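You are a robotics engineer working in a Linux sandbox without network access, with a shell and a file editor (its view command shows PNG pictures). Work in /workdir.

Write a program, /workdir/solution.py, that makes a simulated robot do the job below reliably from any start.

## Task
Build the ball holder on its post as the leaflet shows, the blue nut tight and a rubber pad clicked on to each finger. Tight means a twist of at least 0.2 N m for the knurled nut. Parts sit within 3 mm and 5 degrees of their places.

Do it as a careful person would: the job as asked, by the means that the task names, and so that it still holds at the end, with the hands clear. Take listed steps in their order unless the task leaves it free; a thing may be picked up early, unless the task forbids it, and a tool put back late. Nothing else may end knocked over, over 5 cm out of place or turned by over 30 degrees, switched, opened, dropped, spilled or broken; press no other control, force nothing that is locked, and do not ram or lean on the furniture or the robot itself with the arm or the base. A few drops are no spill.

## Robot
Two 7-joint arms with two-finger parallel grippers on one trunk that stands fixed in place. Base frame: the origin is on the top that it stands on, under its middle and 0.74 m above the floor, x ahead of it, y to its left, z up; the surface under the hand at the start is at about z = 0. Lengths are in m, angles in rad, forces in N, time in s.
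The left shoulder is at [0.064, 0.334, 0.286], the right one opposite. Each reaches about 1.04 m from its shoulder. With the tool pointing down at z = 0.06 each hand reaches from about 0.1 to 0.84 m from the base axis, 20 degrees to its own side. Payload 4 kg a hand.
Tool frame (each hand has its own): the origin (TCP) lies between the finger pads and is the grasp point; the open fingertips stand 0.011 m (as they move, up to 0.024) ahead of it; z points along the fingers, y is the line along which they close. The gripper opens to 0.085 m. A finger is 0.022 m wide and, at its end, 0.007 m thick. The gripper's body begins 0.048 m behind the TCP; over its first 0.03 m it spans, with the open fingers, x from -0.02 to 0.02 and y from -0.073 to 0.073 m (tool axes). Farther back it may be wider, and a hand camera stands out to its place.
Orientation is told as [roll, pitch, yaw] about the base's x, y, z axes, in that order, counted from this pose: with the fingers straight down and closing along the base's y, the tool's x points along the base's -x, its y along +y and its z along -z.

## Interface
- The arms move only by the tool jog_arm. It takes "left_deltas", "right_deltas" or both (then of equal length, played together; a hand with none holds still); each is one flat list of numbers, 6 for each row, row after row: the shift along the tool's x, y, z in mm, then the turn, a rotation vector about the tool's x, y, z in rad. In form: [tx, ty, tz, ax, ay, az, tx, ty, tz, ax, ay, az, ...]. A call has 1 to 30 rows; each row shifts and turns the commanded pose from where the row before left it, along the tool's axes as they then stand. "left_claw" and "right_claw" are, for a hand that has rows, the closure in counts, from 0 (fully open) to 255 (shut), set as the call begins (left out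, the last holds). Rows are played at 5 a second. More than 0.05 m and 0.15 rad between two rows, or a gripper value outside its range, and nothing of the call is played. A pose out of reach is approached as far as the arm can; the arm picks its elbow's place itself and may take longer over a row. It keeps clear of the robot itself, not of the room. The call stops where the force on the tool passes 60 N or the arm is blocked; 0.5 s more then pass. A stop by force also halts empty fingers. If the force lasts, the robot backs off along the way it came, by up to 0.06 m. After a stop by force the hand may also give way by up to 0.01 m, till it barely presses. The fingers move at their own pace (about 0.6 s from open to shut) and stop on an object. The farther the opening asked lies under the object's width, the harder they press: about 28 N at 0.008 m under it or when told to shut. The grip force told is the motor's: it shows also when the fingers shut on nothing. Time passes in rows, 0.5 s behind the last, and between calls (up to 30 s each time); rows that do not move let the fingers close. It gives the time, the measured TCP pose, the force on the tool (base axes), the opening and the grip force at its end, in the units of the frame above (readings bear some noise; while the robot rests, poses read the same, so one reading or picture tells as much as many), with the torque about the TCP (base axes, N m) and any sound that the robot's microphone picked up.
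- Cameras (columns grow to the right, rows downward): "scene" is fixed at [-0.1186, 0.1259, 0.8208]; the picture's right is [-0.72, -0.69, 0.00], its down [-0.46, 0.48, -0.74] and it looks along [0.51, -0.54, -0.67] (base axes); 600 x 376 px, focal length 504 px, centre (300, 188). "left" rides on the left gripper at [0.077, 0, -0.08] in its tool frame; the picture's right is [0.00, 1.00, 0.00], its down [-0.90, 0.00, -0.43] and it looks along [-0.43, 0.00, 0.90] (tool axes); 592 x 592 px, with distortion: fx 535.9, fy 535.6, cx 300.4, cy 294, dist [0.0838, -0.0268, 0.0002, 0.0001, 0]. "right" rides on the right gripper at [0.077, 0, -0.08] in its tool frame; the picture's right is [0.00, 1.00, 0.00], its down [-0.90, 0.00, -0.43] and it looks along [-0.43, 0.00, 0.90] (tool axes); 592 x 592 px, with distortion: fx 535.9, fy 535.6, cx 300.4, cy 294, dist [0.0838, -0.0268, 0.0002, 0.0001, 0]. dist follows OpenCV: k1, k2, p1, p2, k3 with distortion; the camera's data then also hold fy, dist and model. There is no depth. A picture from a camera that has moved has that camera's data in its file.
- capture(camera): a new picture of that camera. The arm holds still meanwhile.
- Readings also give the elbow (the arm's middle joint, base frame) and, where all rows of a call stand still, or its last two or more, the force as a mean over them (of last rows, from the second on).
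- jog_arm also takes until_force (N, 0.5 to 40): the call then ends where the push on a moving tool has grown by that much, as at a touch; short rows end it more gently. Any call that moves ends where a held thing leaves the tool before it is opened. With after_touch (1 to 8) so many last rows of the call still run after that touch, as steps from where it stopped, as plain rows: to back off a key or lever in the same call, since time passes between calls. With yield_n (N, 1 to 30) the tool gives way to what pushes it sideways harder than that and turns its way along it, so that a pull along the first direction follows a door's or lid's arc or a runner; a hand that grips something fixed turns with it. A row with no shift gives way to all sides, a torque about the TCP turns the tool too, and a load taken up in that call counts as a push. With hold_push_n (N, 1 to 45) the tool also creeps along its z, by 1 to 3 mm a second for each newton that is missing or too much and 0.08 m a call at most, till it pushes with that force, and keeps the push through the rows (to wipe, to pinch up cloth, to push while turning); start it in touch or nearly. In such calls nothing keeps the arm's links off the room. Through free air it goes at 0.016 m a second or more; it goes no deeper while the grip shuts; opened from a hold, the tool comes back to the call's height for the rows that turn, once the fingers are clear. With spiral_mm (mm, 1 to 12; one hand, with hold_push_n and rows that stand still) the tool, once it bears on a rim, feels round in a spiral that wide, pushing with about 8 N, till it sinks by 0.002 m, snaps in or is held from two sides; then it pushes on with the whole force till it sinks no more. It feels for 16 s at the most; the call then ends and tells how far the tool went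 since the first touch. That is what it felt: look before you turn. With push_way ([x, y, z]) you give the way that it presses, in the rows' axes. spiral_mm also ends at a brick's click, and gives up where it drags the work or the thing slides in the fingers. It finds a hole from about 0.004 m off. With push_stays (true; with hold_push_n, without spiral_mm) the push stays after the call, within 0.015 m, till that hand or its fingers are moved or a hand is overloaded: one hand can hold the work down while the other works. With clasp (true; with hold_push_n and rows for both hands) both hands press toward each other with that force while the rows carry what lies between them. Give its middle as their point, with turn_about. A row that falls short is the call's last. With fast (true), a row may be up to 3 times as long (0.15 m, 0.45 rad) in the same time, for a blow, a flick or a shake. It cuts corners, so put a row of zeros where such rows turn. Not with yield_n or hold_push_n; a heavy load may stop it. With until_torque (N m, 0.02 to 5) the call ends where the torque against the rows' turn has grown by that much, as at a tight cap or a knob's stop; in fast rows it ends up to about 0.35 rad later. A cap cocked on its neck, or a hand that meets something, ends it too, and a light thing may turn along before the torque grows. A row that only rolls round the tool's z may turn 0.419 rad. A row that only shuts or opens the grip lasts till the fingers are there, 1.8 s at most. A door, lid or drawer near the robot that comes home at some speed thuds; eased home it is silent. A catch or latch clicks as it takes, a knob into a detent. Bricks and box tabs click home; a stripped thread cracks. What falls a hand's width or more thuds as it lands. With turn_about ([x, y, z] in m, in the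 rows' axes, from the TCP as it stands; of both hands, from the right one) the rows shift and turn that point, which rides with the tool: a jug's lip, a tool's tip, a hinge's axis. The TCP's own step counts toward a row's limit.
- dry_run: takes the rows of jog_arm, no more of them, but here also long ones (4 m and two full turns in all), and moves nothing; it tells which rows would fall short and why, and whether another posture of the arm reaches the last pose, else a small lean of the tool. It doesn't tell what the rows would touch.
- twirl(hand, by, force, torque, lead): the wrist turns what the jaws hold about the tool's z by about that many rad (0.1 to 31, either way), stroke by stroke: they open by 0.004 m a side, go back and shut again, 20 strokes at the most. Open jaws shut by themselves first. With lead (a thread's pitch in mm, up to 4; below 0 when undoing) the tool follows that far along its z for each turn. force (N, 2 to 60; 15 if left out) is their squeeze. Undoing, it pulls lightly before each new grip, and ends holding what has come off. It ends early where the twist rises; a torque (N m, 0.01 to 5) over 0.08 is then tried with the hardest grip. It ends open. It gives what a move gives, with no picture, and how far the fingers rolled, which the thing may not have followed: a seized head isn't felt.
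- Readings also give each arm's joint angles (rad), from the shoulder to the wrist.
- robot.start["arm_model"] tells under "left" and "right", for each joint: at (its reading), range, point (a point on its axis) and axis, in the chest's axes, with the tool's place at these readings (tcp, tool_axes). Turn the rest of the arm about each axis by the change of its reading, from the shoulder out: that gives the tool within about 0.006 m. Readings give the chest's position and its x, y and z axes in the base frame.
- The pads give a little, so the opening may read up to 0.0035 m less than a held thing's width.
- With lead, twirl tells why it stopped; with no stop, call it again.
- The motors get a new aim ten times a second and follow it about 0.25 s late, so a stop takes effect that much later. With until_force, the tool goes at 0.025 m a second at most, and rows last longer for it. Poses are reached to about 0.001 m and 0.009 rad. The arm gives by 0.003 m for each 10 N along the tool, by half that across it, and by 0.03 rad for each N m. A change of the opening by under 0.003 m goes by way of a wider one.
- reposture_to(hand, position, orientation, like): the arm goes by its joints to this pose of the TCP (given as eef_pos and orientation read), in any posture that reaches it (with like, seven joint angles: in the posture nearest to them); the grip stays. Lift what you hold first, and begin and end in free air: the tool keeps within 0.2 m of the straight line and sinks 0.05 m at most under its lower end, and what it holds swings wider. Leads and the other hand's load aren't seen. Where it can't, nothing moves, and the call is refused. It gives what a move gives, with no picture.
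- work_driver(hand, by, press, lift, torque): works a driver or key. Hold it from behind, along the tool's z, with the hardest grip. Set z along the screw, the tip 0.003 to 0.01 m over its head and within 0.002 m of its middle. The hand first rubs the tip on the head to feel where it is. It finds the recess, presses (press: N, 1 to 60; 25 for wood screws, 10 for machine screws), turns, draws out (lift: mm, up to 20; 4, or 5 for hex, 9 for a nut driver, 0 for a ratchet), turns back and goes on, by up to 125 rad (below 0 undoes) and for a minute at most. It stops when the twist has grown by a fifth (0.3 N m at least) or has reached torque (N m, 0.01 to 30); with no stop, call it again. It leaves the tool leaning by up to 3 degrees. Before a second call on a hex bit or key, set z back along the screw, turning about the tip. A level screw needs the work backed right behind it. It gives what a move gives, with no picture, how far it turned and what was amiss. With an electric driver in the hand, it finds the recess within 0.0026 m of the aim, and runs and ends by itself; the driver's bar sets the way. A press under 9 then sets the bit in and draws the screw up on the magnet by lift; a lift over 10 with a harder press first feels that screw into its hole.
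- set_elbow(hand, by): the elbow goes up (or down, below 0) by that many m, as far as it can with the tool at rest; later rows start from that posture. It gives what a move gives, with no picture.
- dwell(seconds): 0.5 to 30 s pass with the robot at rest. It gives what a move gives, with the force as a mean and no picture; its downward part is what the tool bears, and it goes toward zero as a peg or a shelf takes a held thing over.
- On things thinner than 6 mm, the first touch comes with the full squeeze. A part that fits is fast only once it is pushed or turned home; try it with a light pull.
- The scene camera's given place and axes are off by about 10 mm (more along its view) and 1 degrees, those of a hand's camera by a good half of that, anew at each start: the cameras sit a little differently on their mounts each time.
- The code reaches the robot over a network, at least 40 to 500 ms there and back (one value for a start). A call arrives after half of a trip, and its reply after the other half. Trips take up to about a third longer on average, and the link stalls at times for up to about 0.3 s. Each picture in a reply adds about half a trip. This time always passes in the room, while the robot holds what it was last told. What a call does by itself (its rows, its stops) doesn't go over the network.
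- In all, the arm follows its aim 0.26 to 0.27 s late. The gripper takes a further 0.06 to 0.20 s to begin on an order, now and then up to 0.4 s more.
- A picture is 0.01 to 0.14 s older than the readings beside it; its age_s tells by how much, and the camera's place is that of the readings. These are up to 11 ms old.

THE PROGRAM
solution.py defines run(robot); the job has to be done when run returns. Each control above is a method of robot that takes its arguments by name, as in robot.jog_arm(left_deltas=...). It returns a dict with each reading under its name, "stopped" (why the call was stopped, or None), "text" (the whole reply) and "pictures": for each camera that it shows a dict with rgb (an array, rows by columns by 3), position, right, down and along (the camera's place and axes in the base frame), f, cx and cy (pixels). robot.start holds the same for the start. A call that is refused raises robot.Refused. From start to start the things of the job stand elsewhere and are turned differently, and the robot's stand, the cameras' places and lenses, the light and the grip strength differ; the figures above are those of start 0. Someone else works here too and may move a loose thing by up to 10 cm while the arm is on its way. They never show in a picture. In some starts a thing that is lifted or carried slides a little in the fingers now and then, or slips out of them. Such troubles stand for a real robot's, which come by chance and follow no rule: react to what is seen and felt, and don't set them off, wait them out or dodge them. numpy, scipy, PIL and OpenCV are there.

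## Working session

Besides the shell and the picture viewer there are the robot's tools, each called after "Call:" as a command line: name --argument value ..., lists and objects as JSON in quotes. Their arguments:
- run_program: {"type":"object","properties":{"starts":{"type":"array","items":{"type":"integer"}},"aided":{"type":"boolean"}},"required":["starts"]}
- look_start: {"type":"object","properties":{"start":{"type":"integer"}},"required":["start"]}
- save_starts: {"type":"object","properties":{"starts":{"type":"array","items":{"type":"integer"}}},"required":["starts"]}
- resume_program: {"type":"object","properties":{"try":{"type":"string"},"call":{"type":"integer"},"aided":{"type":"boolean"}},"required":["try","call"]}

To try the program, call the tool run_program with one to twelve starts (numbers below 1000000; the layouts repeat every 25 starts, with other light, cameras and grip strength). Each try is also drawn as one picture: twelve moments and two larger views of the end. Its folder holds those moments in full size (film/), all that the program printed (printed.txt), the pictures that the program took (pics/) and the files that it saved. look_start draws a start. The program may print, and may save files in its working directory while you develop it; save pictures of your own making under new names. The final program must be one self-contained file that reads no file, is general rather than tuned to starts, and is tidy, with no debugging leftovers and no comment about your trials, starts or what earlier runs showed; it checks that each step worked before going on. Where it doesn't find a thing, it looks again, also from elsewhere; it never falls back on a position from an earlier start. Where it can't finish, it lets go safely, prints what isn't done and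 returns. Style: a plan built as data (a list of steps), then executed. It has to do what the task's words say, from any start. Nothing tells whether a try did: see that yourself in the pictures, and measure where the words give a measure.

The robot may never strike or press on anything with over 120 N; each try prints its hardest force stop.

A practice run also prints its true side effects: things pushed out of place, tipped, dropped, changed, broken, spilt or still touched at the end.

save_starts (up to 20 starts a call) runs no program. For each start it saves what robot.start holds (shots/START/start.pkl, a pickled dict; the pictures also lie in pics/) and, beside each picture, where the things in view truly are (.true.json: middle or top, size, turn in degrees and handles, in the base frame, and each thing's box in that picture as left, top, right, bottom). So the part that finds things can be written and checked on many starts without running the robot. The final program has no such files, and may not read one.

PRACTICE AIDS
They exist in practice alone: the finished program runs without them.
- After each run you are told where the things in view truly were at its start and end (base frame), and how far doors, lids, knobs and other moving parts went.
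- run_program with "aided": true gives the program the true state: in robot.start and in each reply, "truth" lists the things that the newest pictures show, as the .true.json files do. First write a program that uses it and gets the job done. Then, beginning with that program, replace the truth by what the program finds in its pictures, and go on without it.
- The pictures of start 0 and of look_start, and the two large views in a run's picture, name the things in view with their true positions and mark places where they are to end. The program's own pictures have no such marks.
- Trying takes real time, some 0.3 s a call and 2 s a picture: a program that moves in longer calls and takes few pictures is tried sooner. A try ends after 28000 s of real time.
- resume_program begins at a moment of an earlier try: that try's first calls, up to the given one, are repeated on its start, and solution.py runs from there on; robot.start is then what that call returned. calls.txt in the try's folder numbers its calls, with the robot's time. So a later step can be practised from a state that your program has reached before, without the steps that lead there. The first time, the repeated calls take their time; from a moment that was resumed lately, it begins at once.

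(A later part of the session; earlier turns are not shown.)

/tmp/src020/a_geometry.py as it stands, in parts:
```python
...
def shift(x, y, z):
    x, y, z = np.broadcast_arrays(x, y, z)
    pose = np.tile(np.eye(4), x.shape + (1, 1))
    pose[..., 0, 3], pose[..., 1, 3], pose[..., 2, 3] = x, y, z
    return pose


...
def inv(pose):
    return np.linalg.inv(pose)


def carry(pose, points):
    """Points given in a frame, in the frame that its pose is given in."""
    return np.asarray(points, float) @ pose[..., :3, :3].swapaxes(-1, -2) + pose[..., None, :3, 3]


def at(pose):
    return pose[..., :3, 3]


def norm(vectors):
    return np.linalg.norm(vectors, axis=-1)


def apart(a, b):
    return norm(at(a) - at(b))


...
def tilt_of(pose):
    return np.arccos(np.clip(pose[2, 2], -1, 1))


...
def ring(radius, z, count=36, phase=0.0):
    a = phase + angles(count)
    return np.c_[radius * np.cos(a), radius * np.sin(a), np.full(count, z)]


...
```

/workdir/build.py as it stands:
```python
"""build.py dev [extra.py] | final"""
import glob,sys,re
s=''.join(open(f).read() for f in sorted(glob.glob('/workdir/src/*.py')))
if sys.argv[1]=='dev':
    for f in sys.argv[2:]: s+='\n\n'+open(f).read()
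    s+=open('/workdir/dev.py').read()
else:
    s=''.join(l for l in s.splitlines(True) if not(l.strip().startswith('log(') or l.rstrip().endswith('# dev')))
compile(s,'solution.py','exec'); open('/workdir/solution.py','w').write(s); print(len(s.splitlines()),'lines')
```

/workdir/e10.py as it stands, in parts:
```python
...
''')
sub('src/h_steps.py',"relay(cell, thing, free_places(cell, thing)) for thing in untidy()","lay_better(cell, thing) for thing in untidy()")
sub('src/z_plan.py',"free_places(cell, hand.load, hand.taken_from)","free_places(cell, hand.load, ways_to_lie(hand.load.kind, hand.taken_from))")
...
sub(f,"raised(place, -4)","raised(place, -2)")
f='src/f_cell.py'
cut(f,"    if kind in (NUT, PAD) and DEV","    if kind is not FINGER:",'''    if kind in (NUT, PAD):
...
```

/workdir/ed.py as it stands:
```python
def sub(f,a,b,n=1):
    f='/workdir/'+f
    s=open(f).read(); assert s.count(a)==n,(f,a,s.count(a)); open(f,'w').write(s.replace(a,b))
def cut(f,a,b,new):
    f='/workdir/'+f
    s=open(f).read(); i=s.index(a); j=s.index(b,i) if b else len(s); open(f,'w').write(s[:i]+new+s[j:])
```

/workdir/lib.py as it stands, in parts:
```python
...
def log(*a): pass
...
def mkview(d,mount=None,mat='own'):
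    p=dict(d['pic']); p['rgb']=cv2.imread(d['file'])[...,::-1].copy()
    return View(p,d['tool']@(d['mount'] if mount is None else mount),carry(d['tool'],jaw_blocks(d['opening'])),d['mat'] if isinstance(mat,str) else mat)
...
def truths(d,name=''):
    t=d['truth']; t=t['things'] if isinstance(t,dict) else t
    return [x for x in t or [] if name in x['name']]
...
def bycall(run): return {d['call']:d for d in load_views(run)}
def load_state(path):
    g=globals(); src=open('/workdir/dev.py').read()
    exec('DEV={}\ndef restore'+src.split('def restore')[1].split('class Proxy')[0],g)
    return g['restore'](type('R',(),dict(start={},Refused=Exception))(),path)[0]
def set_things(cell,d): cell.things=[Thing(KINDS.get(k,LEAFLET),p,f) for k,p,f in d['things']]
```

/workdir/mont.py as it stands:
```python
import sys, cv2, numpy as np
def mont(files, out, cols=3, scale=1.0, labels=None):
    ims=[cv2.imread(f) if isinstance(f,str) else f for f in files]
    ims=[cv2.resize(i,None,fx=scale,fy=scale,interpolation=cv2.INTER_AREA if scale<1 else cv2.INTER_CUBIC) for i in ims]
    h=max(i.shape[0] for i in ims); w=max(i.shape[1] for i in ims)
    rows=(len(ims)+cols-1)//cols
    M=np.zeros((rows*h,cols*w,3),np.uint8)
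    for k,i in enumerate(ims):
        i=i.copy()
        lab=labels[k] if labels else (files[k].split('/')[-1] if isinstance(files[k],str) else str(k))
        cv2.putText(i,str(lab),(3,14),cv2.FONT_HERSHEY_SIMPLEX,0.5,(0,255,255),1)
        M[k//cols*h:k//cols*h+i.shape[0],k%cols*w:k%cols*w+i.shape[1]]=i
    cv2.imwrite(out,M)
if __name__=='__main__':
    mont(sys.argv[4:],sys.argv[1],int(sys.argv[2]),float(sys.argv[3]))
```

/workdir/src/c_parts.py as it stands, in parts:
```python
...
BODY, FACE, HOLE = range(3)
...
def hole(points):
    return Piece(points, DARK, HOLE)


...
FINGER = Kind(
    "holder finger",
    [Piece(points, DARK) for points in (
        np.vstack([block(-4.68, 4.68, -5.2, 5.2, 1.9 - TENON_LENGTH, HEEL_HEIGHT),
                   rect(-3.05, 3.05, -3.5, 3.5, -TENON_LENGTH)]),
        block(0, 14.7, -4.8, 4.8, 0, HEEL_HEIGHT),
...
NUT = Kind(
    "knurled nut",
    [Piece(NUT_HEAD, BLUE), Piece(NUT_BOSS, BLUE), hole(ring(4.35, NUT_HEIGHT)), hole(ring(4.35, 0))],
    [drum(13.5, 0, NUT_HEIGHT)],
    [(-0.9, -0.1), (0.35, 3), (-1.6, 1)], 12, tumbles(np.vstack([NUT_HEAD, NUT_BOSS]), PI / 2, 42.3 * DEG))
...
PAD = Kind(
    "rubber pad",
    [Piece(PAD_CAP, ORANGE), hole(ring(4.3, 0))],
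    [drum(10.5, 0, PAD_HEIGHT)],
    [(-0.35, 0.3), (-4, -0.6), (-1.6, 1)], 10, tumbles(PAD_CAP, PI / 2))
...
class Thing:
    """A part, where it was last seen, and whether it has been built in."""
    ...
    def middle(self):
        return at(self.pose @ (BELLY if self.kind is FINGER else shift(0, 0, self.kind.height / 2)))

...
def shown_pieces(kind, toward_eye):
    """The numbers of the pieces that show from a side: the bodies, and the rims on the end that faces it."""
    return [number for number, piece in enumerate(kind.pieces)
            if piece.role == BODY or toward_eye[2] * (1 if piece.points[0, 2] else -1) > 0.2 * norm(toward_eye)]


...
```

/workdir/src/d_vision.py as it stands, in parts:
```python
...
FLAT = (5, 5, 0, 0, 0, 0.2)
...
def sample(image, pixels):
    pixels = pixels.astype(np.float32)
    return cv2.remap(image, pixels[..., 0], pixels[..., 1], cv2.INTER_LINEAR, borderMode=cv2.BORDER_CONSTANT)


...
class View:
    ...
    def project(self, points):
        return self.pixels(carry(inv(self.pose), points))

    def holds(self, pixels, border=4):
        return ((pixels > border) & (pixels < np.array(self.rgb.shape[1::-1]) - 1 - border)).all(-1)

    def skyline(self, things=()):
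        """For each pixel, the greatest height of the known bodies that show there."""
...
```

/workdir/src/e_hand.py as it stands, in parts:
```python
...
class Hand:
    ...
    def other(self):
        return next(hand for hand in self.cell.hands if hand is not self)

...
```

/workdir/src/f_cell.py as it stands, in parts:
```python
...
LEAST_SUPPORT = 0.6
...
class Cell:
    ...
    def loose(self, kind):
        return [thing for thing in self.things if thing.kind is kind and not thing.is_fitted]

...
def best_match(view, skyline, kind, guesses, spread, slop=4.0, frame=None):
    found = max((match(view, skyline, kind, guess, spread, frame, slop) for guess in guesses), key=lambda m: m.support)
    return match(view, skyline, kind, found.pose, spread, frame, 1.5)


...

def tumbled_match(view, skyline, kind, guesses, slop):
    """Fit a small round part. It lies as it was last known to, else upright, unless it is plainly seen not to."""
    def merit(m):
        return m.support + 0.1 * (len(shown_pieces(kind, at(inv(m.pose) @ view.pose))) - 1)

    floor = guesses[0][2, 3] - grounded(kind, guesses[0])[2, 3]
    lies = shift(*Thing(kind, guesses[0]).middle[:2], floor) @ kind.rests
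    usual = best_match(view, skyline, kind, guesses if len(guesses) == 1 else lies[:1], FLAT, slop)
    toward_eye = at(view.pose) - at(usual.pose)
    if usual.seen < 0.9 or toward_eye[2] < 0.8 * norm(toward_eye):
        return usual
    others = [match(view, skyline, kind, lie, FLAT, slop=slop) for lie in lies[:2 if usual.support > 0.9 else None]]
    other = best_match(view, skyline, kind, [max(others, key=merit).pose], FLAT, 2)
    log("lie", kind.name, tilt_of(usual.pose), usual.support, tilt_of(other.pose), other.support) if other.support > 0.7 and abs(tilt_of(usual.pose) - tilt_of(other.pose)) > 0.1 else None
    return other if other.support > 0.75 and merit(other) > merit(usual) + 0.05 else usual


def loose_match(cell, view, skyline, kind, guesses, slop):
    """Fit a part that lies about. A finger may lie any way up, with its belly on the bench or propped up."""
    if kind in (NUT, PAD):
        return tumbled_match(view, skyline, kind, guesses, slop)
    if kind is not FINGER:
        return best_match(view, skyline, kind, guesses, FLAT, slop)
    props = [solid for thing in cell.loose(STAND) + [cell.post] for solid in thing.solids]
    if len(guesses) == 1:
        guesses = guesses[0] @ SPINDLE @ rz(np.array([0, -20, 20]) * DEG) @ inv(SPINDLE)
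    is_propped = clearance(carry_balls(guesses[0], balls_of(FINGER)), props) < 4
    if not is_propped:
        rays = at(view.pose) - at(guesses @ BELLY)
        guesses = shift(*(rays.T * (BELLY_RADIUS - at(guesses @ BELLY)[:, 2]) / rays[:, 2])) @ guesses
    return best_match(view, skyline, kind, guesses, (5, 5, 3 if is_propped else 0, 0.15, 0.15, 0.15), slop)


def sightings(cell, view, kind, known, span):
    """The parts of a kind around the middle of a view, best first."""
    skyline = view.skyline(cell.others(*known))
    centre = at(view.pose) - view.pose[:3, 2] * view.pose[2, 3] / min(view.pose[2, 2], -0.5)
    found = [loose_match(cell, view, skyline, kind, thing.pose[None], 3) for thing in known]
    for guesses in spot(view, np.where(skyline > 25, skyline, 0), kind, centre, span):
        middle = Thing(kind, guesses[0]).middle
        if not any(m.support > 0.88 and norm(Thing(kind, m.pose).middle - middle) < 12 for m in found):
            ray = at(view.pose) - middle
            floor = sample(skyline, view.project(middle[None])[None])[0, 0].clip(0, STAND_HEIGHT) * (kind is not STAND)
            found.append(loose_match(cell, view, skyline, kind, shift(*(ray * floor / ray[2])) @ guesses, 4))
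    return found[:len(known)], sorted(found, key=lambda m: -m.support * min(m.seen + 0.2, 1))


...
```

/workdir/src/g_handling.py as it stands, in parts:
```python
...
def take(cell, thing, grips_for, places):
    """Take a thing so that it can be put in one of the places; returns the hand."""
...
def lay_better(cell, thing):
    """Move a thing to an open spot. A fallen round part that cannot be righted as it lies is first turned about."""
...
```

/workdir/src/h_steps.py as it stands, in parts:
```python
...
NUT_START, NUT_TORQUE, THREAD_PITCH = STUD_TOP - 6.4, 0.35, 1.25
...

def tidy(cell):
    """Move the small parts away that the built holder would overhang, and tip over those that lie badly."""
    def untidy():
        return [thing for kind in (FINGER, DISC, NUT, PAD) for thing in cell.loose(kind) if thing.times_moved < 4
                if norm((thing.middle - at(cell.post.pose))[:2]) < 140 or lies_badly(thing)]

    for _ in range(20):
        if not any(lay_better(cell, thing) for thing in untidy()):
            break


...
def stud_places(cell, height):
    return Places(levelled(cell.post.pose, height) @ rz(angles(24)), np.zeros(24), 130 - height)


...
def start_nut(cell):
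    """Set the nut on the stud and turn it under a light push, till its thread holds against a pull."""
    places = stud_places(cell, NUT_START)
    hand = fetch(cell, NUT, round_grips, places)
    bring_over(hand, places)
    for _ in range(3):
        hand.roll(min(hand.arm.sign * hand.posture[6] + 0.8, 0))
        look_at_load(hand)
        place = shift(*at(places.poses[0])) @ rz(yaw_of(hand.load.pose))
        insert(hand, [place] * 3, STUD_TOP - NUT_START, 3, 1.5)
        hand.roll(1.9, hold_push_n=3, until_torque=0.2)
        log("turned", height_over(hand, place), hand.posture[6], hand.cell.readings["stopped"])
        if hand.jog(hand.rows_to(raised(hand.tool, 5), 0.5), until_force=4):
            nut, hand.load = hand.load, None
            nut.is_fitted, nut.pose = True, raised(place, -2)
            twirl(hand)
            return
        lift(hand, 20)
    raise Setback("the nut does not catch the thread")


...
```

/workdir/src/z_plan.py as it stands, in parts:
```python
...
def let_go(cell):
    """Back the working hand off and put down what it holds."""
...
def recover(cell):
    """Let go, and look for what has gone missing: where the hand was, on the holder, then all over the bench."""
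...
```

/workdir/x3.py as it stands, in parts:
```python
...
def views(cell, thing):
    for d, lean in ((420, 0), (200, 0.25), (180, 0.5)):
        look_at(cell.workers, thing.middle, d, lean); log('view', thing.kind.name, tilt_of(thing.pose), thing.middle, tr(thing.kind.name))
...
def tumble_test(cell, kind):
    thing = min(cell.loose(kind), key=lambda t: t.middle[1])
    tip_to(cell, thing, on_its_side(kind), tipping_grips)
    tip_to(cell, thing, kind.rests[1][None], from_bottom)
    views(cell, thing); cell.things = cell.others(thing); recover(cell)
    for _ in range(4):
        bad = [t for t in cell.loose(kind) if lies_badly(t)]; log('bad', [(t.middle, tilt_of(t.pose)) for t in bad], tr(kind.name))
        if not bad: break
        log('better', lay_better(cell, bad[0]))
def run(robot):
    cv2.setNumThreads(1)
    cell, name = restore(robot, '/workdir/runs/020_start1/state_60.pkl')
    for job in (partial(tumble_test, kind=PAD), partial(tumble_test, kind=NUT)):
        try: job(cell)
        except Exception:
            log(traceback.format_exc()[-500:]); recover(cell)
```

View /workdir/view/a.png

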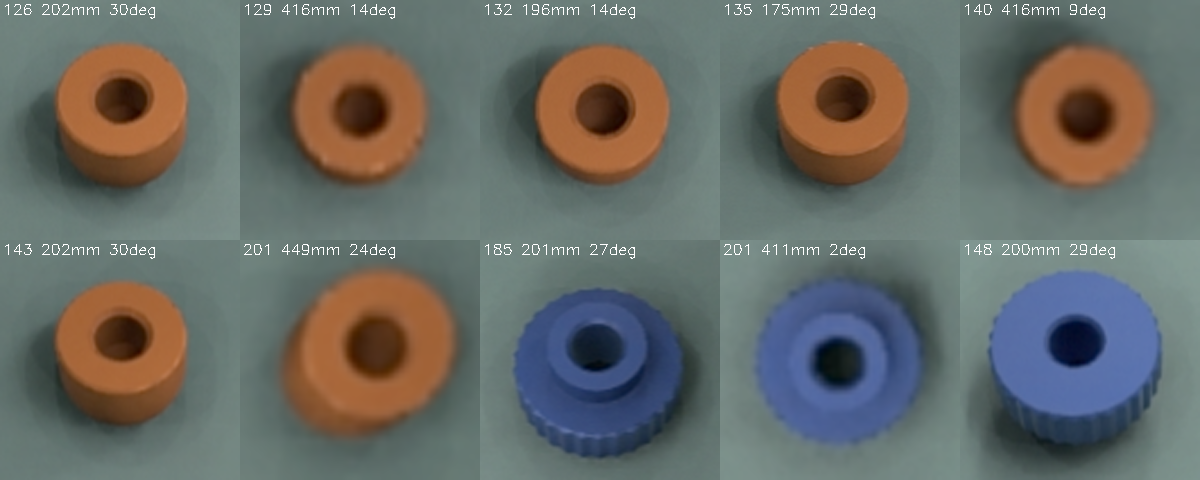

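```bash
cd /workdir; cat > e11.py <<'E'
from ed import *
f='src/f_cell.py'
cut(f,'def tumbled_match(','    floor = guesses','''def bore_darkness(view, kind, pose):
    """How much darker than its rim a round part's bore is; 0 if none faces the camera."""
    for piece in (kind.pieces[number] for number in shown_pieces(kind, at(inv(pose) @ view.pose))):
        if piece.role == HOLE:
            rings = piece.points * np.array([[[0.5, 0.5, 1]], [[1.4, 1.4, 1]]])
            inner, outer = sample(view.tone, view.project(carry(pose, rings)))[..., 2].mean(1)
            return outer - inner
    return 0.0


def tumbled_match(view, skyline, kind, guesses, slop):
    """Fit a small round part. It lies as it was last known to, else upright, unless it is plainly seen not to."""
    def merit(m):
        return m.support + 0.5 * min(bore_darkness(view, kind, m.pose), 0.6)

''')
cut(f,'    log("lie"','\n\ndef loose_match','''    log("lie", kind.name, tilt_of(usual.pose), usual.support, merit(usual), tilt_of(other.pose), other.support, merit(other)) if merit(other) > merit(usual) - 0.05 and abs(tilt_of(usual.pose) - tilt_of(other.pose)) > 0.1 else None
    return other if other.support > 0.7 and merit(other) > merit(usual) + 0.1 else usual
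''')
sub('src/h_steps.py','''    places = stud_places(cell, NUT_START)
''','''    tidy(cell)
    places = stud_places(cell, NUT_START)
''')
E
python e11.py; cat > t39.py <<'E'
from lib import *
import lib
D=bycall('023_start1')
for r in (4.0,4.3,4.6,4.9,5.2):
    K=PAD._replace(pieces=[PAD.pieces[0],hole(ring(r,0))])
    out=[]
    for k in (126,129,132,135,140,143):
        v=mkview(D[k]); m=best_match(v,v.skyline(),K,[shift(376,-340,0)@PAD.rests[1]],FLAT); out+=[m.support]
    print(r,np.array(out),bore_darkness(v,K,m.pose))
E
python t39.py; cat > t40.py <<'E'
from lib import *
import lib
N=[0]; L=[]
lib.log=lambda *a: L.append((cur,)+a) if a[0]=='lie' else None
_t=lib.tumbled_match
def tm(*a):
    N[0]+=1; return _t(*a)
lib.tumbled_match=tm
for run in sys.argv[1:]:
    cell=load_state(sorted(glob.glob(f'runs/{run}/state_*.pkl') or ['runs/020_start1/state_60.pkl'])[0]); t0=time.time(); n=0
    for k,d in bycall(run).items():
        if d['load'] or len(d['things'])<3 and k<25 or d['mat'] is None: continue
        set_things(cell,d); v=mkview(d); cur=(run[4:],k); n+=1
        for kind in (NUT,PAD):
            known=[t for t in cell.loose(kind) if v.holds(v.project(t.middle[None]),-20).all()]
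            _,found=sightings(cell,v,kind,known,300)
            for m in found:
                if m.support>0.6 and m.seen>0.55 and tilt_of(m.pose)>0.1: print('  TUMBLED',cur,kind.name,at(m.pose),'%.2f %.2f %.2f'%(tilt_of(m.pose),m.support,m.seen))
    print(run,n,N[0],'%.0f s'%(time.time()-t0))
for l in L: print(l[0],l[2],np.array(l[3:]))
E
python t40.py 020_start0 020_start2 020_start4 020_start5 | head -50
```

```text
4.0 [0.79 0.8  0.84 0.82 1.   0.77] 1.385285
4.3 [0.77 0.87 0.86 0.76 1.   0.76] 1.4237418
4.6 [0.8  0.88 0.79 0.82 1.   0.8 ] 1.4098059
4.9 [0.92 0.82 0.85 0.9  0.92 0.93] 1.3849698
5.2 [0.92 0.77 0.75 0.93 0.85 0.91] 1.3576231
020_start0 87 133 22 s
020_start2 85 300 24 s
020_start4 92 464 20 s
020_start5 83 634 21 s
('start0', 27) knurled nut [0.   0.39 0.49 1.57 0.63 0.69]
('start0', 30) rubber pad [0.   0.5  0.5  1.57 0.56 0.56]
('start0', 30) rubber pad [0.   0.52 0.52 1.57 0.56 0.56]
('start2', 48) knurled nut [0.   0.34 0.43 1.57 0.61 0.73]
('start4', 544) rubber pad [0.   0.   0.   1.57 0.   0.  ]
```

```bash
cd /workdir; sed -i 's/hole(ring(4.3, 0))\]/hole(ring(4.9, 0))]/' src/c_parts.py; python - <<'E'
from ed import *
sub('x3.py',"        if not bad: break\n        log('better', lay_better(cell, bad[0]))","""        try:
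            if bad: log('better', lay_better(cell, bad[0]))
            else: hand = take(cell, min(cell.loose(kind), key=lambda t: apart(t.pose, thing.pose)), round_grips, stud_places(cell, 100)); let_go(cell); break
        except Setback as e: log(repr(e)); recover(cell)""")
sub('x3.py',"    for _ in range(4):\n        bad","    for _ in range(6):\n        bad")
sub('x3.py',"views(cell, thing); cell.things","cell.things")
sub('x3.py',"partial(tumble_test, kind=NUT)):","partial(tumble_test, kind=NUT), start_nut):")
sub('x3.py',"    cv2.setNumThreads(1)\n","    cv2.setNumThreads(1); global tidy; tidy = lambda cell: None\n")
E
python build.py dev x3.py
```

```text
2017 lines
```

Call:
resume_program --try "020_start1" --call 60 --aided true

```text
start 1: the program ran to its end; ended at 907 s after 316 calls; force stops 0; side effects: none; picture: runs/024_start1/film.png
truly, at the start (base frame, m): holder hub middle [0.288, 0.136, 0.013], turned -113.0 degrees; holder finger middle [0.106, 0.115, 0.009], turned 87.0 degrees; holder finger middle [0.349, 0.38, 0.01], turned 129.0 degrees; holder finger middle [0.131, -0.011, 0.01], turned -128.0 degrees; holder finger middle [0.488, 0.079, 0.009], turned -147.0 degrees; holder finger middle [0.236, 0.026, 0.011], turned 171.0 degrees; holder finger middle [0.489, -0.198, 0.009], turned -85.0 degrees; clamp disc middle [0.164, -0.194, 0.004], turned -160.0 degrees; knurled nut middle [0.254, -0.117, 0.008], turned -87.0 degrees; rubber pad middle [0.113, 0.268, 0.009], turned -131.0 degrees; rubber pad middle [0.218, 0.198, 0.009], turned 87.0 degrees; rubber pad middle [0.261, 0.22, 0.009], turned 64.0 degrees; rubber pad middle [0.31, -0.284, 0.009], turned -10.0 degrees; rubber pad middle [0.364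, -0.314, 0.009], turned -170.0 degrees; rubber pad middle [0.444, -0.03, 0.009], turned 128.0 degrees; finger stand middle [0.39, -0.195, 0.011], turned -90.0 degrees
truly, at the end (base frame, m): holder hub middle [0.288, 0.136, 0.013], turned -113.0 degrees; holder finger middle [0.106, 0.115, 0.009], turned 87.0 degrees; holder finger middle [0.349, 0.38, 0.01], turned 129.0 degrees; holder finger middle [0.131, -0.011, 0.01], turned -128.0 degrees; holder finger middle [0.236, 0.026, 0.011], turned 171.0 degrees; holder finger middle [0.489, -0.198, 0.009], turned -85.0 degrees; clamp disc middle [0.164, -0.194, 0.004], turned -160.0 degrees; knurled nut middle [0.315, 0.02, 0.088], turned -28.0 degrees; rubber pad middle [0.113, 0.268, 0.009], turned -131.0 degrees; rubber pad middle [0.218, 0.198, 0.009], turned 87.0 degrees; rubber pad middle [0.261, 0.22, 0.009], turned 64.0 degrees; rubber pad middle [0.31, -0.284, 0.009], turned -10.0 degrees; rubber pad middle [0.376, -0.341, 0.009], turned 120.0 degrees; rubber pad middle [0.444, -0.03, 0.009], turned 128.0 degrees; finger stand middle [0.39, 0.235, 0.011], turned -90.0 degrees; finger stand middle [0.39, -0.195, 0.011], turned -90.0 degrees
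t 907.2 cpu 210 calls 376
```

```bash
cd /workdir; cat runs/024_start1/log.txt | cut -c1-190 | grep -v '^  *[~^]*$' | grep -v '^  \|carry\|^$\| hold \|grasp\|REFUSED' | sed -n '6,70p'; grep -n "turn_about" runs/024_start1/trace.txt | cut -c1-330
```

```text
[108 239] take rubber pad left [ 372.39 -337.92   10.36] 195.24 [-0.06  0.06 -0.2  -0.01 -0.01  0.  ] 2.18 23 E[-0.   0.4  0.4  0.   0. ]
[121 262] relay rubber pad [ 376.18 -340.1    13.17] 0.77
[130 277] lie rubber pad 0.00 1.00 1.00 3.14 0.87 1.17
[130 277] new rubber pad [ 376.16 -339.49   12.4 ] 0.87 1.00 0
[130 277] bad (([ 376.16 -339.49   12.4 ], 3.14)) (((113.00, 268.00, 9.00), 0), ((218.00, 198.00, 9.00), 0), ((310.00, -284.00, 9.00), 0), ((376.00, -339.00, 9.00), 180))
[133 294] take rubber pad left [ 379.77 -343.13    5.  ] 210.93 [-3.69 -3.56 17.4  -0.1  -3.14  0.  ] 1.95 27 E[   3.8   -4.1   -0.3    0.  -180. ]
[133 294] Setback('the rubber pad lies another way up than it seemed')
[135 297] bad () (((113.00, 268.00, 9.00), 0), ((218.00, 198.00, 9.00), 0), ((310.00, -284.00, 9.00), 0), ((376.00, -339.00, 9.00), 180))
[140 308] lie rubber pad 0.00 0.86 0.86 3.14 0.84 1.14
[140 308] lie rubber pad 0.00 0.86 0.86 3.14 0.83 1.13
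[140 308] take rubber pad right [ 376.4  -338.78   12.4 ] 188.32 [-3.18  4.49 17.4   0.39  3.12 -0.  ] 2.94 21 E[ 0.4  0.2 -0.3  0.   0. ]
[140 308] Setback('the rubber pad lies another way up than it seemed')
[142 313] bad (([ 376.4  -338.78   12.4 ], 3.14)) (((113.00, 268.00, 9.00), 0), ((218.00, 198.00, 9.00), 0), ((310.00, -284.00, 9.00), 0), ((376.00, -339.00, 9.00), 180))
[145 328] take rubber pad right [ 375.82 -339.02   12.4 ] 198.49 [ 0.52 -0.36  0.    0.    0.    0.08] 3.34 20 E[-0.2 -0.  -0.3  0.   0. ]
[158 354] relay rubber pad [ 375.18 -336.78   10.49] 0.09
[162 360] better True
[162 360] bad (([ 375.6  -336.09   10.4 ], 1.57)) (((113.00, 268.00, 9.00), 0), ((218.00, 198.00, 9.00), 0), ((310.00, -284.00, 9.00), 0), ((376.00, -340.00, 10.00), 90))
[165 395] lie rubber pad 0.00 0.57 0.57 1.57 0.81 0.84
[165 395] take rubber pad right [ 375.82 -336.65   10.4 ] 193.00 [ 0.    0.32  0.56  0.02  0.   -0.  ] 5.52 40 E[-0.2 -0.3  0.4  0.   0. ]
[177 419] relay rubber pad [ 377.47 -343.25    7.38] -3.02
[181 425] lie rubber pad 0.00 0.60 0.60 1.57 0.83 1.13
[181 425] better True
[181 425] bad (([ 378.28 -344.79   10.4 ], 1.57)) (((113.00, 268.00, 9.00), 0), ((218.00, 198.00, 9.00), 0), ((310.00, -284.00, 9.00), 0), ((376.00, -342.00, 10.00), 90))
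[186 446] take rubber pad left [ 378.87 -344.92   10.4 ] 210.48 [ 0.   -0.34 -0.51 -0.    0.    0.  ] 2.23 20 E[ 0.3 -0.3  0.4  0.   0. ]
[199 469] relay rubber pad [ 375.82 -340.42    4.18] -0.82
[203 476] better True
[203 476] bad () (((113.00, 268.00, 9.00), 0), ((218.00, 198.00, 9.00), 0), ((310.00, -284.00, 9.00), 0), ((376.00, -341.00, 9.00), 0))
[208 486] take rubber pad right [ 375.85 -340.51    5.  ] 206.53 [-0.03 -0.37  0.    0.    0.    0.05] 3.04 7 E[-0.2  0.5 -0.3  0.   0. ]
[221 506] relay rubber pad [ 375.14 -340.38    4.  ] -1.00
[228 520] take knurled nut right [ 254.21 -117.38    6.  ] 210.77 [ 0.56 -1.6   0.    0.    0.   -0.11] 1.98 23 E[ 0.2 -0.4 -0.5  0.   0. ]
[241 549] relay knurled nut [ 255.57 -131.76   15.24] 1.65
[250 576] take knurled nut left [ 257.2  -134.12   13.55] 196.17 [-0.83 -0.83  1.81 -0.09  0.09  0.  ] 3.98 9 E[ 0.3  0.4 -0.5  0.   0. ]
[262 601] relay knurled nut [ 194.97 -100.29   11.54] 2.54
[271 614] lie knurled nut 0.00 0.79 1.09 3.14 0.86 1.16
[271 614] new knurled nut [ 193.83 -100.95    6.  ] 0.79 1.00 0
[271 614] bad () (((194.00, -100.00, 8.00), 180))
[274 621] lie knurled nut 0.00 0.53 0.83 3.14 0.87 1.17
[274 621] lie knurled nut 0.00 0.52 0.82 3.14 0.87 1.17
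[274 621] take knurled nut left [ 194.08 -100.45    9.  ] 190.35 [ 0.32  0.46 15.    0.29  3.13 -0.  ] 2.01 23 E[ 0.1 -0.5 -0.5  0.   0. ]
[274 621] Setback('the knurled nut lies another way up than it seemed')
[276 626] bad (([ 194.08 -100.45    9.  ], 3.14)) (((194.00, -100.00, 8.00), 180))
[279 633] lie knurled nut 0.00 0.45 0.75 3.14 0.83 1.13
[279 633] take knurled nut left [ 193.54 -100.5     9.  ] 195.29 [ 0.54 -0.07  0.    0.    0.    0.03] 2.32 20 E[-0.5 -0.5 -0.5  0.   0. ]
[291 662] relay knurled nut [ 196.09 -101.3    14.92] 1.30
[295 669] better True
[295 669] bad (([193.01 -97.62  13.6 ], 1.57)) (((192.00, -97.00, 14.00), 90))
[298 704] lie knurled nut 0.00 0.28 0.12 1.57 0.66 0.96
[298 704] take knurled nut left [192.99 -98.45  13.6 ] 185.72 [ 0.    1.13 -0.5   0.08  0.   -0.  ] 2.55 40 E[-0.1 -0.4 -0.4  0.   0. ]
[309 726] relay knurled nut [ 254.22 -132.33   13.49] -0.13
[313 732] lie knurled nut 0.00 0.30 0.19 1.57 0.64 0.94
[313 732] better True
[313 732] bad (([ 253.08 -130.71   13.6 ], 1.57)) (((254.00, -130.00, 14.00), 90))
[317 744] lie knurled nut 0.00 0.35 0.28 1.57 0.83 1.13
[317 744] take knurled nut left [ 252.35 -131.5    13.6 ] 204.41 [-0.   -0.07 -1.08 -0.   -0.    0.  ] 1.67 24 E[-0.6 -0.4 -0.4  0.   0. ]
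[330 770] relay knurled nut [ 254.55 -130.95    6.79] 0.79
[334 777] better True
[334 777] bad () (((258.00, -131.00, 8.00), 0))
[337 782] take knurled nut left [ 257.26 -131.2     6.  ] 204.23 [ 0.26 -0.5   0.    0.    0.    0.1 ] 1.99 2 E[-0.7 -0.2 -0.5  0.   0. ]
[350 803] relay knurled nut [ 255.28 -130.27    5.9 ] -0.10
[357 814] take knurled nut left [ 255.03 -130.51    6.  ] 204.01 [-0.35  0.2   0.    0.    0.    0.08] -2.06 3 E[ 0.  -0.5 -0.5  0.   0. ]
[371 836] touch -4.30
[372 838] seat -0.00 False
[373 842] turned -0.39 1.64 None
[375 905] twirl None [315.3  21.3 106.5]
306:[366 828.4] jog_arm {'left_deltas': [0.0, 0.0, 0.0, 0.0, 0.0, 0.0, 2], 'turn_about': [-0.0, 0.0, 0.027]} -> [314.7  19.4 156.9] w27.0 F[-0.13, 0.13, 0.04] M[0.0, -0.01, -0.01] left joints allow a turn about the tool's z of: [4.014, -4.363]
313:[373 841.8] jog_arm {'left_deltas': [0.0, 0.0, 0.0, 0.0, 0.0, 1.9, 6], 'turn_about': [-0.0, 0.0, 0.027], 'hold_push_n': 3, 'until_torque': 0.2} -> [314.1  20.  110. ] w27.0 F[-0.4, 0.5, 2.6] M[0.0, 0.03, 0.04] left joints allow a turn about the tool's z of: [2.094, -6.283]
```

```bash
cd /workdir; python - <<'E'
from ed import *
sub('src/f_cell.py','''        if not any(m.support > 0.88 and norm(Thing(kind, m.pose).middle - middle) < 12 for m in found):
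''','''        if not any(is_plain(m) and norm(Thing(kind, m.pose).middle - middle) < 12 for m in found):
''')
sub('src/f_cell.py','''    """The parts of a kind around the middle of a view, best first."""
''','''    """How the known parts of a kind show in a view, and all such parts around its middle, best first."""
    def is_plain(m):
        return m.support > (LEAST_SUPPORT if kind is not FINGER and tilt_of(m.pose) > 0.5 else 0.88)

''')
from lib import *
for run,k in (('020_start0',27),('020_start2',48)):
    d=bycall(run)[k]; cell=load_state('runs/020_start1/state_60.pkl'); set_things(cell,d); v=mkview(d)
    print([(at(m.pose),m.support,m.seen) for m in sightings(cell,v,NUT,[],300)[1]],[x['centre'] for x in truths(d,'nut')])
E
python build.py dev; rm -rf /tmp/src025; cp -r src /tmp/src025
```

```text
[(array([ 613.97, -335.68,   -0.  ]), np.float64(0.38961038961038963), np.float64(1.0))] []
[(array([294.54, -63.26,   0.  ]), np.float64(0.72), np.float64(1.0)), (array([616.  , 145.32,   0.  ]), np.float64(0.34210526315789475), np.float64(1.0))] [[0.295, -0.063, 0.008]]
1963 lines
```

Call:
run_program --starts '[6,7,8,9,10,11,12,13]' --aided true

```text
start 6: the program ran to its end; ended at 1508 s after 759 calls; force stops 0; side effects: none; picture: runs/025_start6/film.png
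truly, at the start (base frame, m): holder hub middle [0.287, 0.218, 0.013], turned 146.0 degrees; holder finger middle [0.178, 0.143, 0.009], turned -56.0 degrees; holder finger middle [0.458, -0.099, 0.01], turned 155.0 degrees; holder finger middle [0.169, -0.064, 0.01], turned -162.0 degrees; holder finger middle [0.266, -0.423, 0.01], turned -113.0 degrees; holder finger middle [0.307, -0.2, 0.009], turned -25.0 degrees; holder finger middle [0.183, -0.141, 0.011], turned -92.0 degrees; clamp disc middle [0.157, -0.023, 0.004], turned -110.0 degrees; knurled nut middle [0.362, -0.041, 0.008], turned 9.0 degrees; rubber pad middle [0.192, -0.23, 0.009], turned -85.0 degrees; rubber pad middle [0.37, -0.122, 0.009], turned 32.0 degrees; rubber pad middle [0.263, -0.036, 0.009], turned -22.0 degrees; rubber pad middle [0.382, -0.221, 0.009], turned -96.0 degrees; rubber pad middle [0.143, -0.247, 0.009], turned -58.0 degrees; rubber pad middle [0.249, -0.224, 0.009], turned 37.0 degrees; parts bin middle [0.59, 0.195, 0.063], turned -88.0 degrees
truly, at the end (base frame, m): holder hub middle [0.265, -0.13, 0.047], turned 90.0 degrees; holder finger middle [0.31, -0.156, 0.078], turned -29.0 degrees; holder finger middle [0.265, -0.182, 0.078], turned -90.0 degrees; holder finger middle [0.22, -0.157, 0.078], turned -149.0 degrees; holder finger middle [0.22, -0.104, 0.078], turned 150.0 degrees; holder finger middle [0.265, -0.078, 0.079], turned 90.0 degrees; holder finger middle [0.31, -0.104, 0.078], turned 30.0 degrees; clamp disc middle [0.265, -0.13, 0.072], turned 94.0 degrees; knurled nut middle [0.265, -0.13, 0.083], turned -94.0 degrees; rubber pad middle [0.266, -0.21, 0.114], turned -88.0 degrees; rubber pad middle [0.196, -0.171, 0.114], turned -15.0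 degrees; rubber pad middle [0.265, -0.05, 0.115], turned -29.0 degrees; rubber pad middle [0.335, -0.17, 0.114], turned -90.0 degrees; rubber pad middle [0.196, -0.089, 0.114], turned 97.0 degrees; rubber pad middle [0.334, -0.09, 0.114], turned 70.0 degrees; air coupling middle [0.32, 0.37, 0.024], turned -90.0 degrees
The ball holder is built.
t 1508.0 cpu 185 calls 757

start 7: the program ran to its end; ended at 1463 s after 671 calls; force stops 0; side effects: none; picture: runs/025_start7/film.png
truly, at the start (base frame, m): holder hub middle [0.427, -0.026, 0.013], turned 42.0 degrees; holder finger middle [0.248, 0.119, 0.009], turned 60.0 degrees; holder finger middle [0.131, 0.088, 0.01], turned -106.0 degrees; holder finger middle [0.041, 0.207, 0.01], turned 17.0 degrees; holder finger middle [0.412, -0.204, 0.009], turned -104.0 degrees; holder finger middle [0.172, -0.161, 0.009], turned -35.0 degrees; clamp disc middle [0.437, -0.362, 0.004], turned 151.0 degrees; knurled nut middle [0.075, -0.171, 0.008], turned 172.0 degrees; rubber pad middle [0.283, -0.047, 0.009], turned 22.0 degrees; rubber pad middle [0.346, 0.215, 0.009], turned -160.0 degrees; rubber pad middle [0.146, -0.075, 0.009], turned -74.0 degrees; rubber pad middle [0.057, -0.218, 0.009], turned 19.0 degrees; rubber pad middle [0.326, -0.209, 0.009], turned -177.0 degrees; leaflet middle [0.604, -0.133, 0.133], turned -89.0 degrees; parts bin middle [0.59, 0.195, 0.063], turned -88.0 degrees; finger stand middle [0.324, 0.084, 0.011], turned -91.0 degrees
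truly, at the end (base frame, m): holder hub middle [0.265, -0.13, 0.047], turned 28.0 degrees; holder finger middle [0.221, -0.102, 0.078], turned 148.0 degrees; holder finger middle [0.309, -0.157, 0.078], turned -32.0 degrees; holder finger middle [0.311, -0.106, 0.078], turned 28.0 degrees; holder finger middle [0.263, -0.182, 0.078], turned -93.0 degrees; holder finger middle [0.219, -0.155, 0.079], turned -151.0 degrees; holder finger middle [0.266, -0.078, 0.078], turned 88.0 degrees; clamp disc middle [0.265, -0.129, 0.072], turned -169.0 degrees; knurled nut middle [0.265, -0.13, 0.083], turned -151.0 degrees; rubber pad middle [0.336, -0.093, 0.114], turned 49.0 degrees; rubber pad middle [0.197, -0.087, 0.114], turned -158.0 degrees; rubber pad middle [0.267, -0.05, 0.114], turned -51.0 degrees; rubber pad middle [0.195, -0.168, 0.115], turned -13.0 degrees; rubber pad middle [0.333, -0.172, 0.114], turned -156.0 degrees; rubber pad middle [0.262, -0.21, 0.114], turned -156.0 degrees; air coupling middle [0.32, 0.37, 0.024], turned -90.0 degrees
The ball holder is built.
t 1463.2 cpu 176 calls 669

start 8: the program ran to its end; ended at 1207 s after 609 calls; force stops 0; side effects: none; picture: runs/025_start8/film.png
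truly, at the start (base frame, m): holder hub middle [0.411, -0.506, 0.013], turned 150.0 degrees; holder finger middle [0.437, -0.122, 0.01], turned -153.0 degrees; holder finger middle [0.157, -0.49, 0.01], turned -120.0 degrees; holder finger middle [0.265, -0.266, 0.01], turned -115.0 degrees; holder finger middle [0.37, -0.754, 0.01], turned 23.0 degrees; holder finger middle [0.48, -0.514, 0.009], turned 99.0 degrees; holder finger middle [0.491, -0.636, 0.009], turned -69.0 degrees; clamp disc middle [0.091, -0.653, 0.004], turned -46.0 degrees; knurled nut middle [0.188, -0.379, 0.008], turned -64.0 degrees; rubber pad middle [0.318, -0.352, 0.009], turned 111.0 degrees; rubber pad middle [0.497, -0.283, 0.009], turned 170.0 degrees; rubber pad middle [0.475, -0.426, 0.009], turned 118.0 degrees; rubber pad middle [0.179, -0.738, 0.009], turned 78.0 degrees; rubber pad middle [0.204, -0.575, 0.009], turned 66.0 degrees; rubber pad middle [0.446, -0.712, 0.009], turned 96.0 degrees; finger stand middle [0.353, -0.67, 0.011], turned -72.0 degrees
truly, at the end (base frame, m): holder hub middle [0.315, -0.48, 0.047], turned 150.0 degrees; holder finger middle [0.27, -0.506, 0.078], turned -150.0 degrees; holder finger middle [0.314, -0.532, 0.078], turned -90.0 degrees; holder finger middle [0.359, -0.507, 0.078], turned -31.0 degrees; holder finger middle [0.36, -0.455, 0.079], turned 29.0 degrees; holder finger middle [0.315, -0.428, 0.078], turned 89.0 degrees; holder finger middle [0.27, -0.454, 0.078], turned 150.0 degrees; clamp disc middle [0.315, -0.481, 0.072], turned 42.0 degrees; knurled nut middle [0.315, -0.48, 0.083], turned -146.0 degrees; rubber pad middle [0.314, -0.56, 0.115], turned 24.0 degrees; rubber pad middle [0.316, -0.4, 0.114], turned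 139.0 degrees; rubber pad middle [0.384, -0.441, 0.115], turned 120.0 degrees; rubber pad middle [0.245, -0.439, 0.114], turned 154.0 degrees; rubber pad middle [0.383, -0.522, 0.114], turned 126.0 degrees; rubber pad middle [0.245, -0.52, 0.114], turned 104.0 degrees; relief valve middle [0.37, 0.12, 0.027], turned -90.0 degrees
The ball holder is built.
t 1206.7 cpu 120 calls 609

start 9: the program ran to its end; ended at 1330 s after 617 calls; force stops 0; side effects: none; picture: runs/025_start9/film.png
truly, at the start (base frame, m): holder hub middle [0.13, -0.218, 0.013], turned -72.0 degrees; holder finger middle [0.094, -0.466, 0.011], turned -105.0 degrees; holder finger middle [0.279, -0.279, 0.01], turned 2.0 degrees; holder finger middle [0.415, -0.485, 0.01], turned 39.0 degrees; holder finger middle [0.241, -0.384, 0.009], turned -74.0 degrees; holder finger middle [0.229, -0.539, 0.009], turned 171.0 degrees; holder finger middle [0.202, -0.688, 0.009], turned -73.0 degrees; clamp disc middle [0.141, -0.439, 0.004], turned -22.0 degrees; knurled nut middle [0.271, -0.831, 0.008], turned 127.0 degrees; rubber pad middle [0.347, -0.386, 0.009], turned 175.0 degrees; rubber pad middle [0.474, -0.398, 0.009], turned 101.0 degrees; rubber pad middle [0.282, -0.202, 0.009], turned 137.0 degrees; rubber pad middle [0.3, -0.714, 0.009], turned 34.0 degrees; rubber pad middle [0.436, -0.793, 0.009], turned -42.0 degrees; rubber pad middle [0.214, -0.765, 0.009], turned -91.0 degrees; air coupling middle [0.37, 0.02, 0.024], turned -90.0 degrees
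truly, at the end (base frame, m): holder hub middle [0.315, -0.48, 0.047], turned 151.0 degrees; holder finger middle [0.27, -0.507, 0.078], turned -149.0 degrees; holder finger middle [0.316, -0.532, 0.078], turned -88.0 degrees; holder finger middle [0.27, -0.454, 0.078], turned 150.0 degrees; holder finger middle [0.36, -0.506, 0.079], turned -30.0 degrees; holder finger middle [0.314, -0.428, 0.078], turned 91.0 degrees; holder finger middle [0.36, -0.454, 0.078], turned 30.0 degrees; clamp disc middle [0.314, -0.48, 0.072], turned -42.0 degrees; knurled nut middle [0.315, -0.48, 0.083], turned 74.0 degrees; rubber pad middle [0.384, -0.44, 0.114], turned 144.0 degrees; rubber pad middle [0.384, -0.52, 0.115], turned 101.0 degrees; rubber pad middle [0.314, -0.4, 0.114], turned 47.0 degrees; rubber pad middle [0.317, -0.56, 0.114], turned 59.0 degrees; rubber pad middle [0.246, -0.44, 0.114], turned -15.0 degrees; rubber pad middle [0.246, -0.522, 0.114], turned -57.0 degrees; relief valve middle [0.37, 0.12, 0.027], turned -90.0 degrees
The ball holder is built.
t 1330.3 cpu 118 calls 617

start 10: the program ran to its end; ended at 1480 s after 702 calls; force stops 0; side effects: none; picture: runs/025_start10/film.png
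truly, at the start (base frame, m): holder hub middle [0.432, -0.524, 0.013], turned 173.0 degrees; holder finger middle [0.408, -0.397, 0.009], turned -42.0 degrees; holder finger middle [0.415, -0.099, 0.01], turned -67.0 degrees; holder finger middle [0.319, -0.395, 0.01], turned -145.0 degrees; holder finger middle [0.17, -0.552, 0.009], turned -39.0 degrees; holder finger middle [0.303, -0.692, 0.009], turned -60.0 degrees; clamp disc middle [0.216, -0.407, 0.004], turned -71.0 degrees; knurled nut middle [0.505, -0.539, 0.008], turned 13.0 degrees; rubber pad middle [0.53, -0.324, 0.009], turned -1.0 degrees; rubber pad middle [0.468, -0.186, 0.009], turned -99.0 degrees; rubber pad middle [0.176, -0.291, 0.009], turned -35.0 degrees; rubber pad middle [0.265, -0.608, 0.009], turned 53.0 degrees; rubber pad middle [0.497, -0.584, 0.009], turned 72.0 degrees; rubber pad middle [0.394, -0.59, 0.009], turned -125.0 degrees; finger stand middle [0.383, -0.716, 0.011], turned -68.0 degrees; leaflet middle [0.656, -0.468, 0.133], turned -91.0 degrees
truly, at the end (base frame, m): holder hub middle [0.315, -0.48, 0.047], turned 149.0 degrees; holder finger middle [0.269, -0.505, 0.079], turned -151.0 degrees; holder finger middle [0.361, -0.456, 0.078], turned 27.0 degrees; holder finger middle [0.359, -0.507, 0.078], turned -32.0 degrees; holder finger middle [0.317, -0.428, 0.078], turned 88.0 degrees; holder finger middle [0.315, -0.532, 0.078], turned -90.0 degrees; holder finger middle [0.27, -0.452, 0.078], turned 148.0 degrees; clamp disc middle [0.315, -0.48, 0.072], turned -157.0 degrees; knurled nut middle [0.315, -0.48, 0.083], turned -97.0 degrees; rubber pad middle [0.318, -0.4, 0.114], turned -31.0 degrees; rubber pad middle [0.245, -0.518, 0.115], turned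 -144.0 degrees; rubber pad middle [0.246, -0.438, 0.114], turned -13.0 degrees; rubber pad middle [0.383, -0.522, 0.114], turned 113.0 degrees; rubber pad middle [0.386, -0.443, 0.114], turned 107.0 degrees; rubber pad middle [0.315, -0.56, 0.114], turned -132.0 degrees; relief valve middle [0.37, 0.12, 0.027], turned -90.0 degrees
The ball holder is built.
t 1479.4 cpu 146 calls 700

start 11: the program ran to its end; ended at 1561 s after 640 calls; force stops 0; side effects: none; picture: runs/025_start11/film.png
truly, at the start (base frame, m): holder hub middle [0.17, -0.081, 0.013], turned 108.0 degrees; holder finger middle [0.2, 0.27, 0.01], turned 164.0 degrees; holder finger middle [0.204, 0.139, 0.01], turned -62.0 degrees; holder finger middle [0.494, -0.093, 0.01], turned 168.0 degrees; holder finger middle [0.464, 0.051, 0.009], turned -167.0 degrees; holder finger middle [0.296, -0.257, 0.009], turned -53.0 degrees; holder finger middle [0.489, -0.219, 0.009], turned 83.0 degrees; clamp disc middle [0.283, -0.129, 0.004], turned 130.0 degrees; knurled nut middle [0.51, -0.292, 0.008], turned 157.0 degrees; rubber pad middle [0.208, -0.003, 0.009], turned -58.0 degrees; rubber pad middle [0.471, 0.276, 0.009], turned -124.0 degrees; rubber pad middle [0.293, 0.191, 0.009], turned 162.0 degrees; rubber pad middle [0.412, -0.072, 0.009], turned 146.0 degrees; rubber pad middle [0.142, -0.175, 0.009], turned -5.0 degrees; leaflet middle [0.653, 0.02, 0.133], turned -89.0 degrees; finger stand middle [0.39, -0.195, 0.011], turned -90.0 degrees
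truly, at the end (base frame, m): holder hub middle [0.315, 0.02, 0.047], turned 150.0 degrees; holder finger middle [0.315, 0.072, 0.078], turned 90.0 degrees; holder finger middle [0.27, -0.006, 0.078], turned -150.0 degrees; holder finger middle [0.36, -0.007, 0.078], turned -31.0 degrees; holder finger middle [0.36, 0.046, 0.078], turned 30.0 degrees; holder finger middle [0.315, -0.032, 0.078], turned -90.0 degrees; holder finger middle [0.27, 0.046, 0.079], turned 150.0 degrees; clamp disc middle [0.316, 0.02, 0.072], turned 136.0 degrees; knurled nut middle [0.315, 0.02, 0.083], turned 126.0 degrees; rubber pad middle [0.315, -0.06, 0.114], turned -39.0 degrees; rubber pad middle [0.246, 0.06, 0.115], turned -163.0 degrees; rubber pad middle [0.315, 0.1, 0.114], turned 156.0 degrees; rubber pad middle [0.245, -0.02, 0.114], turned -62.0 degrees; rubber pad middle [0.385, 0.06, 0.114], turned -170.0 degrees; rubber pad middle [0.384, -0.021, 0.114], turned 50.0 degrees; air coupling middle [0.37, 0.52, 0.024], turned -90.0 degrees
The ball holder is built.
t 1561.4 cpu 236 calls 635

start 12: the program ran to its end; ended at 1288 s after 554 calls; force stops 0; side effects: none; picture: runs/025_start12/film.png
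truly, at the start (base frame, m): holder hub middle [0.448, 0.105, 0.013], turned 151.0 degrees; holder finger middle [0.401, 0.41, 0.01], turned -170.0 degrees; holder finger middle [0.31, 0.149, 0.01], turned 105.0 degrees; holder finger middle [0.476, 0.286, 0.01], turned 110.0 degrees; holder finger middle [0.173, 0.085, 0.009], turned 83.0 degrees; holder finger middle [0.209, -0.075, 0.009], turned -129.0 degrees; holder finger middle [0.498, -0.154, 0.009], turned -37.0 degrees; knurled nut middle [0.284, -0.175, 0.008], turned 39.0 degrees; rubber pad middle [0.213, 0.17, 0.009], turned -113.0 degrees; rubber pad middle [0.305, 0.293, 0.009], turned 18.0 degrees; rubber pad middle [0.202, 0.214, 0.009], turned 59.0 degrees; rubber pad middle [0.443, 0.033, 0.009], turned -138.0 degrees; rubber pad middle [0.277, -0.075, 0.009], turned -171.0 degrees; parts bin middle [0.64, 0.345, 0.063], turned -88.0 degrees; parts bin middle [0.642, 0.515, 0.063], turned -92.0 degrees; air coupling middle [0.37, 0.52, 0.024], turned -90.0 degrees
truly, at the end (base frame, m): holder hub middle [0.315, 0.02, 0.047], turned 149.0 degrees; holder finger middle [0.271, 0.048, 0.078], turned 148.0 degrees; holder finger middle [0.36, 0.045, 0.078], turned 30.0 degrees; holder finger middle [0.359, -0.007, 0.078], turned -32.0 degrees; holder finger middle [0.314, -0.032, 0.078], turned -91.0 degrees; holder finger middle [0.269, -0.005, 0.079], turned -151.0 degrees; holder finger middle [0.316, 0.072, 0.078], turned 89.0 degrees; clamp disc middle [0.315, 0.02, 0.072], turned -171.0 degrees; knurled nut middle [0.315, 0.02, 0.083], turned 30.0 degrees; rubber pad middle [0.317, 0.1, 0.114], turned -117.0 degrees; rubber pad middle [0.247, 0.063, 0.114], turned 8.0 degrees;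 rubber pad middle [0.385, 0.059, 0.114], turned 23.0 degrees; rubber pad middle [0.383, -0.022, 0.114], turned -158.0 degrees; rubber pad middle [0.314, -0.06, 0.114], turned -138.0 degrees; rubber pad middle [0.245, -0.019, 0.115], turned -110.0 degrees; sight tube middle [0.288, 0.529, 0.038], turned 180.0 degrees
The ball holder is built.
t 1287.7 cpu 109 calls 554

start 13: the program ran to its end; ended at 1284 s after 524 calls; force stops 0; side effects: none; picture: runs/025_start13/film.png
truly, at the start (base frame, m): holder hub middle [0.182, -0.155, 0.013], turned -157.0 degrees; holder finger middle [0.446, -0.004, 0.01], turned -175.0 degrees; holder finger middle [0.438, 0.364, 0.01], turned 113.0 degrees; holder finger middle [0.465, -0.11, 0.009], turned 42.0 degrees; holder finger middle [0.508, -0.156, 0.009], turned -161.0 degrees; holder finger middle [0.135, 0.021, 0.009], turned 56.0 degrees; clamp disc middle [0.439, 0.103, 0.004], turned 115.0 degrees; knurled nut middle [0.217, 0.18, 0.008], turned 150.0 degrees; rubber pad middle [0.169, 0.151, 0.009], turned -3.0 degrees; rubber pad middle [0.274, 0.219, 0.009], turned -135.0 degrees; rubber pad middle [0.287, 0.116, 0.009], turned -75.0 degrees; rubber pad middle [0.26, -0.189, 0.009], turned 160.0 degrees; rubber pad middle [0.293, -0.309, 0.009], turned -53.0 degrees; finger stand middle [0.39, 0.235, 0.011], turned -90.0 degrees; parts bin middle [0.64, 0.345, 0.063], turned -88.0 degrees; air coupling middle [0.37, 0.52, 0.024], turned -90.0 degrees
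truly, at the end (base frame, m): holder hub middle [0.315, 0.02, 0.047], turned -91.0 degrees; holder finger middle [0.314, -0.032, 0.078], turned -91.0 degrees; holder finger middle [0.27, -0.006, 0.078], turned -150.0 degrees; holder finger middle [0.27, 0.047, 0.078], turned 149.0 degrees; holder finger middle [0.36, -0.007, 0.078], turned -31.0 degrees; holder finger middle [0.316, 0.072, 0.079], turned 89.0 degrees; holder finger middle [0.361, 0.045, 0.078], turned 29.0 degrees; clamp disc middle [0.315, 0.019, 0.072], turned 82.0 degrees; knurled nut middle [0.315, 0.02, 0.083], turned 42.0 degrees; rubber pad middle [0.246, 0.061, 0.114], turned -15.0 degrees; rubber pad middle [0.317, 0.1, 0.115], turned -135.0 degrees; rubber pad middle [0.245, -0.02, 0.114], turned 19.0 degrees; rubber pad middle [0.385, 0.059, 0.114], turned -109.0 degrees; rubber pad middle [0.314, -0.06, 0.114], turned 179.0 degrees; rubber pad middle [0.384, -0.021, 0.114], turned -37.0 degrees; air coupling middle [0.37, 0.52, 0.024], turned -90.0 degrees
The ball holder is built.
t 1283.4 cpu 166 calls 524
```

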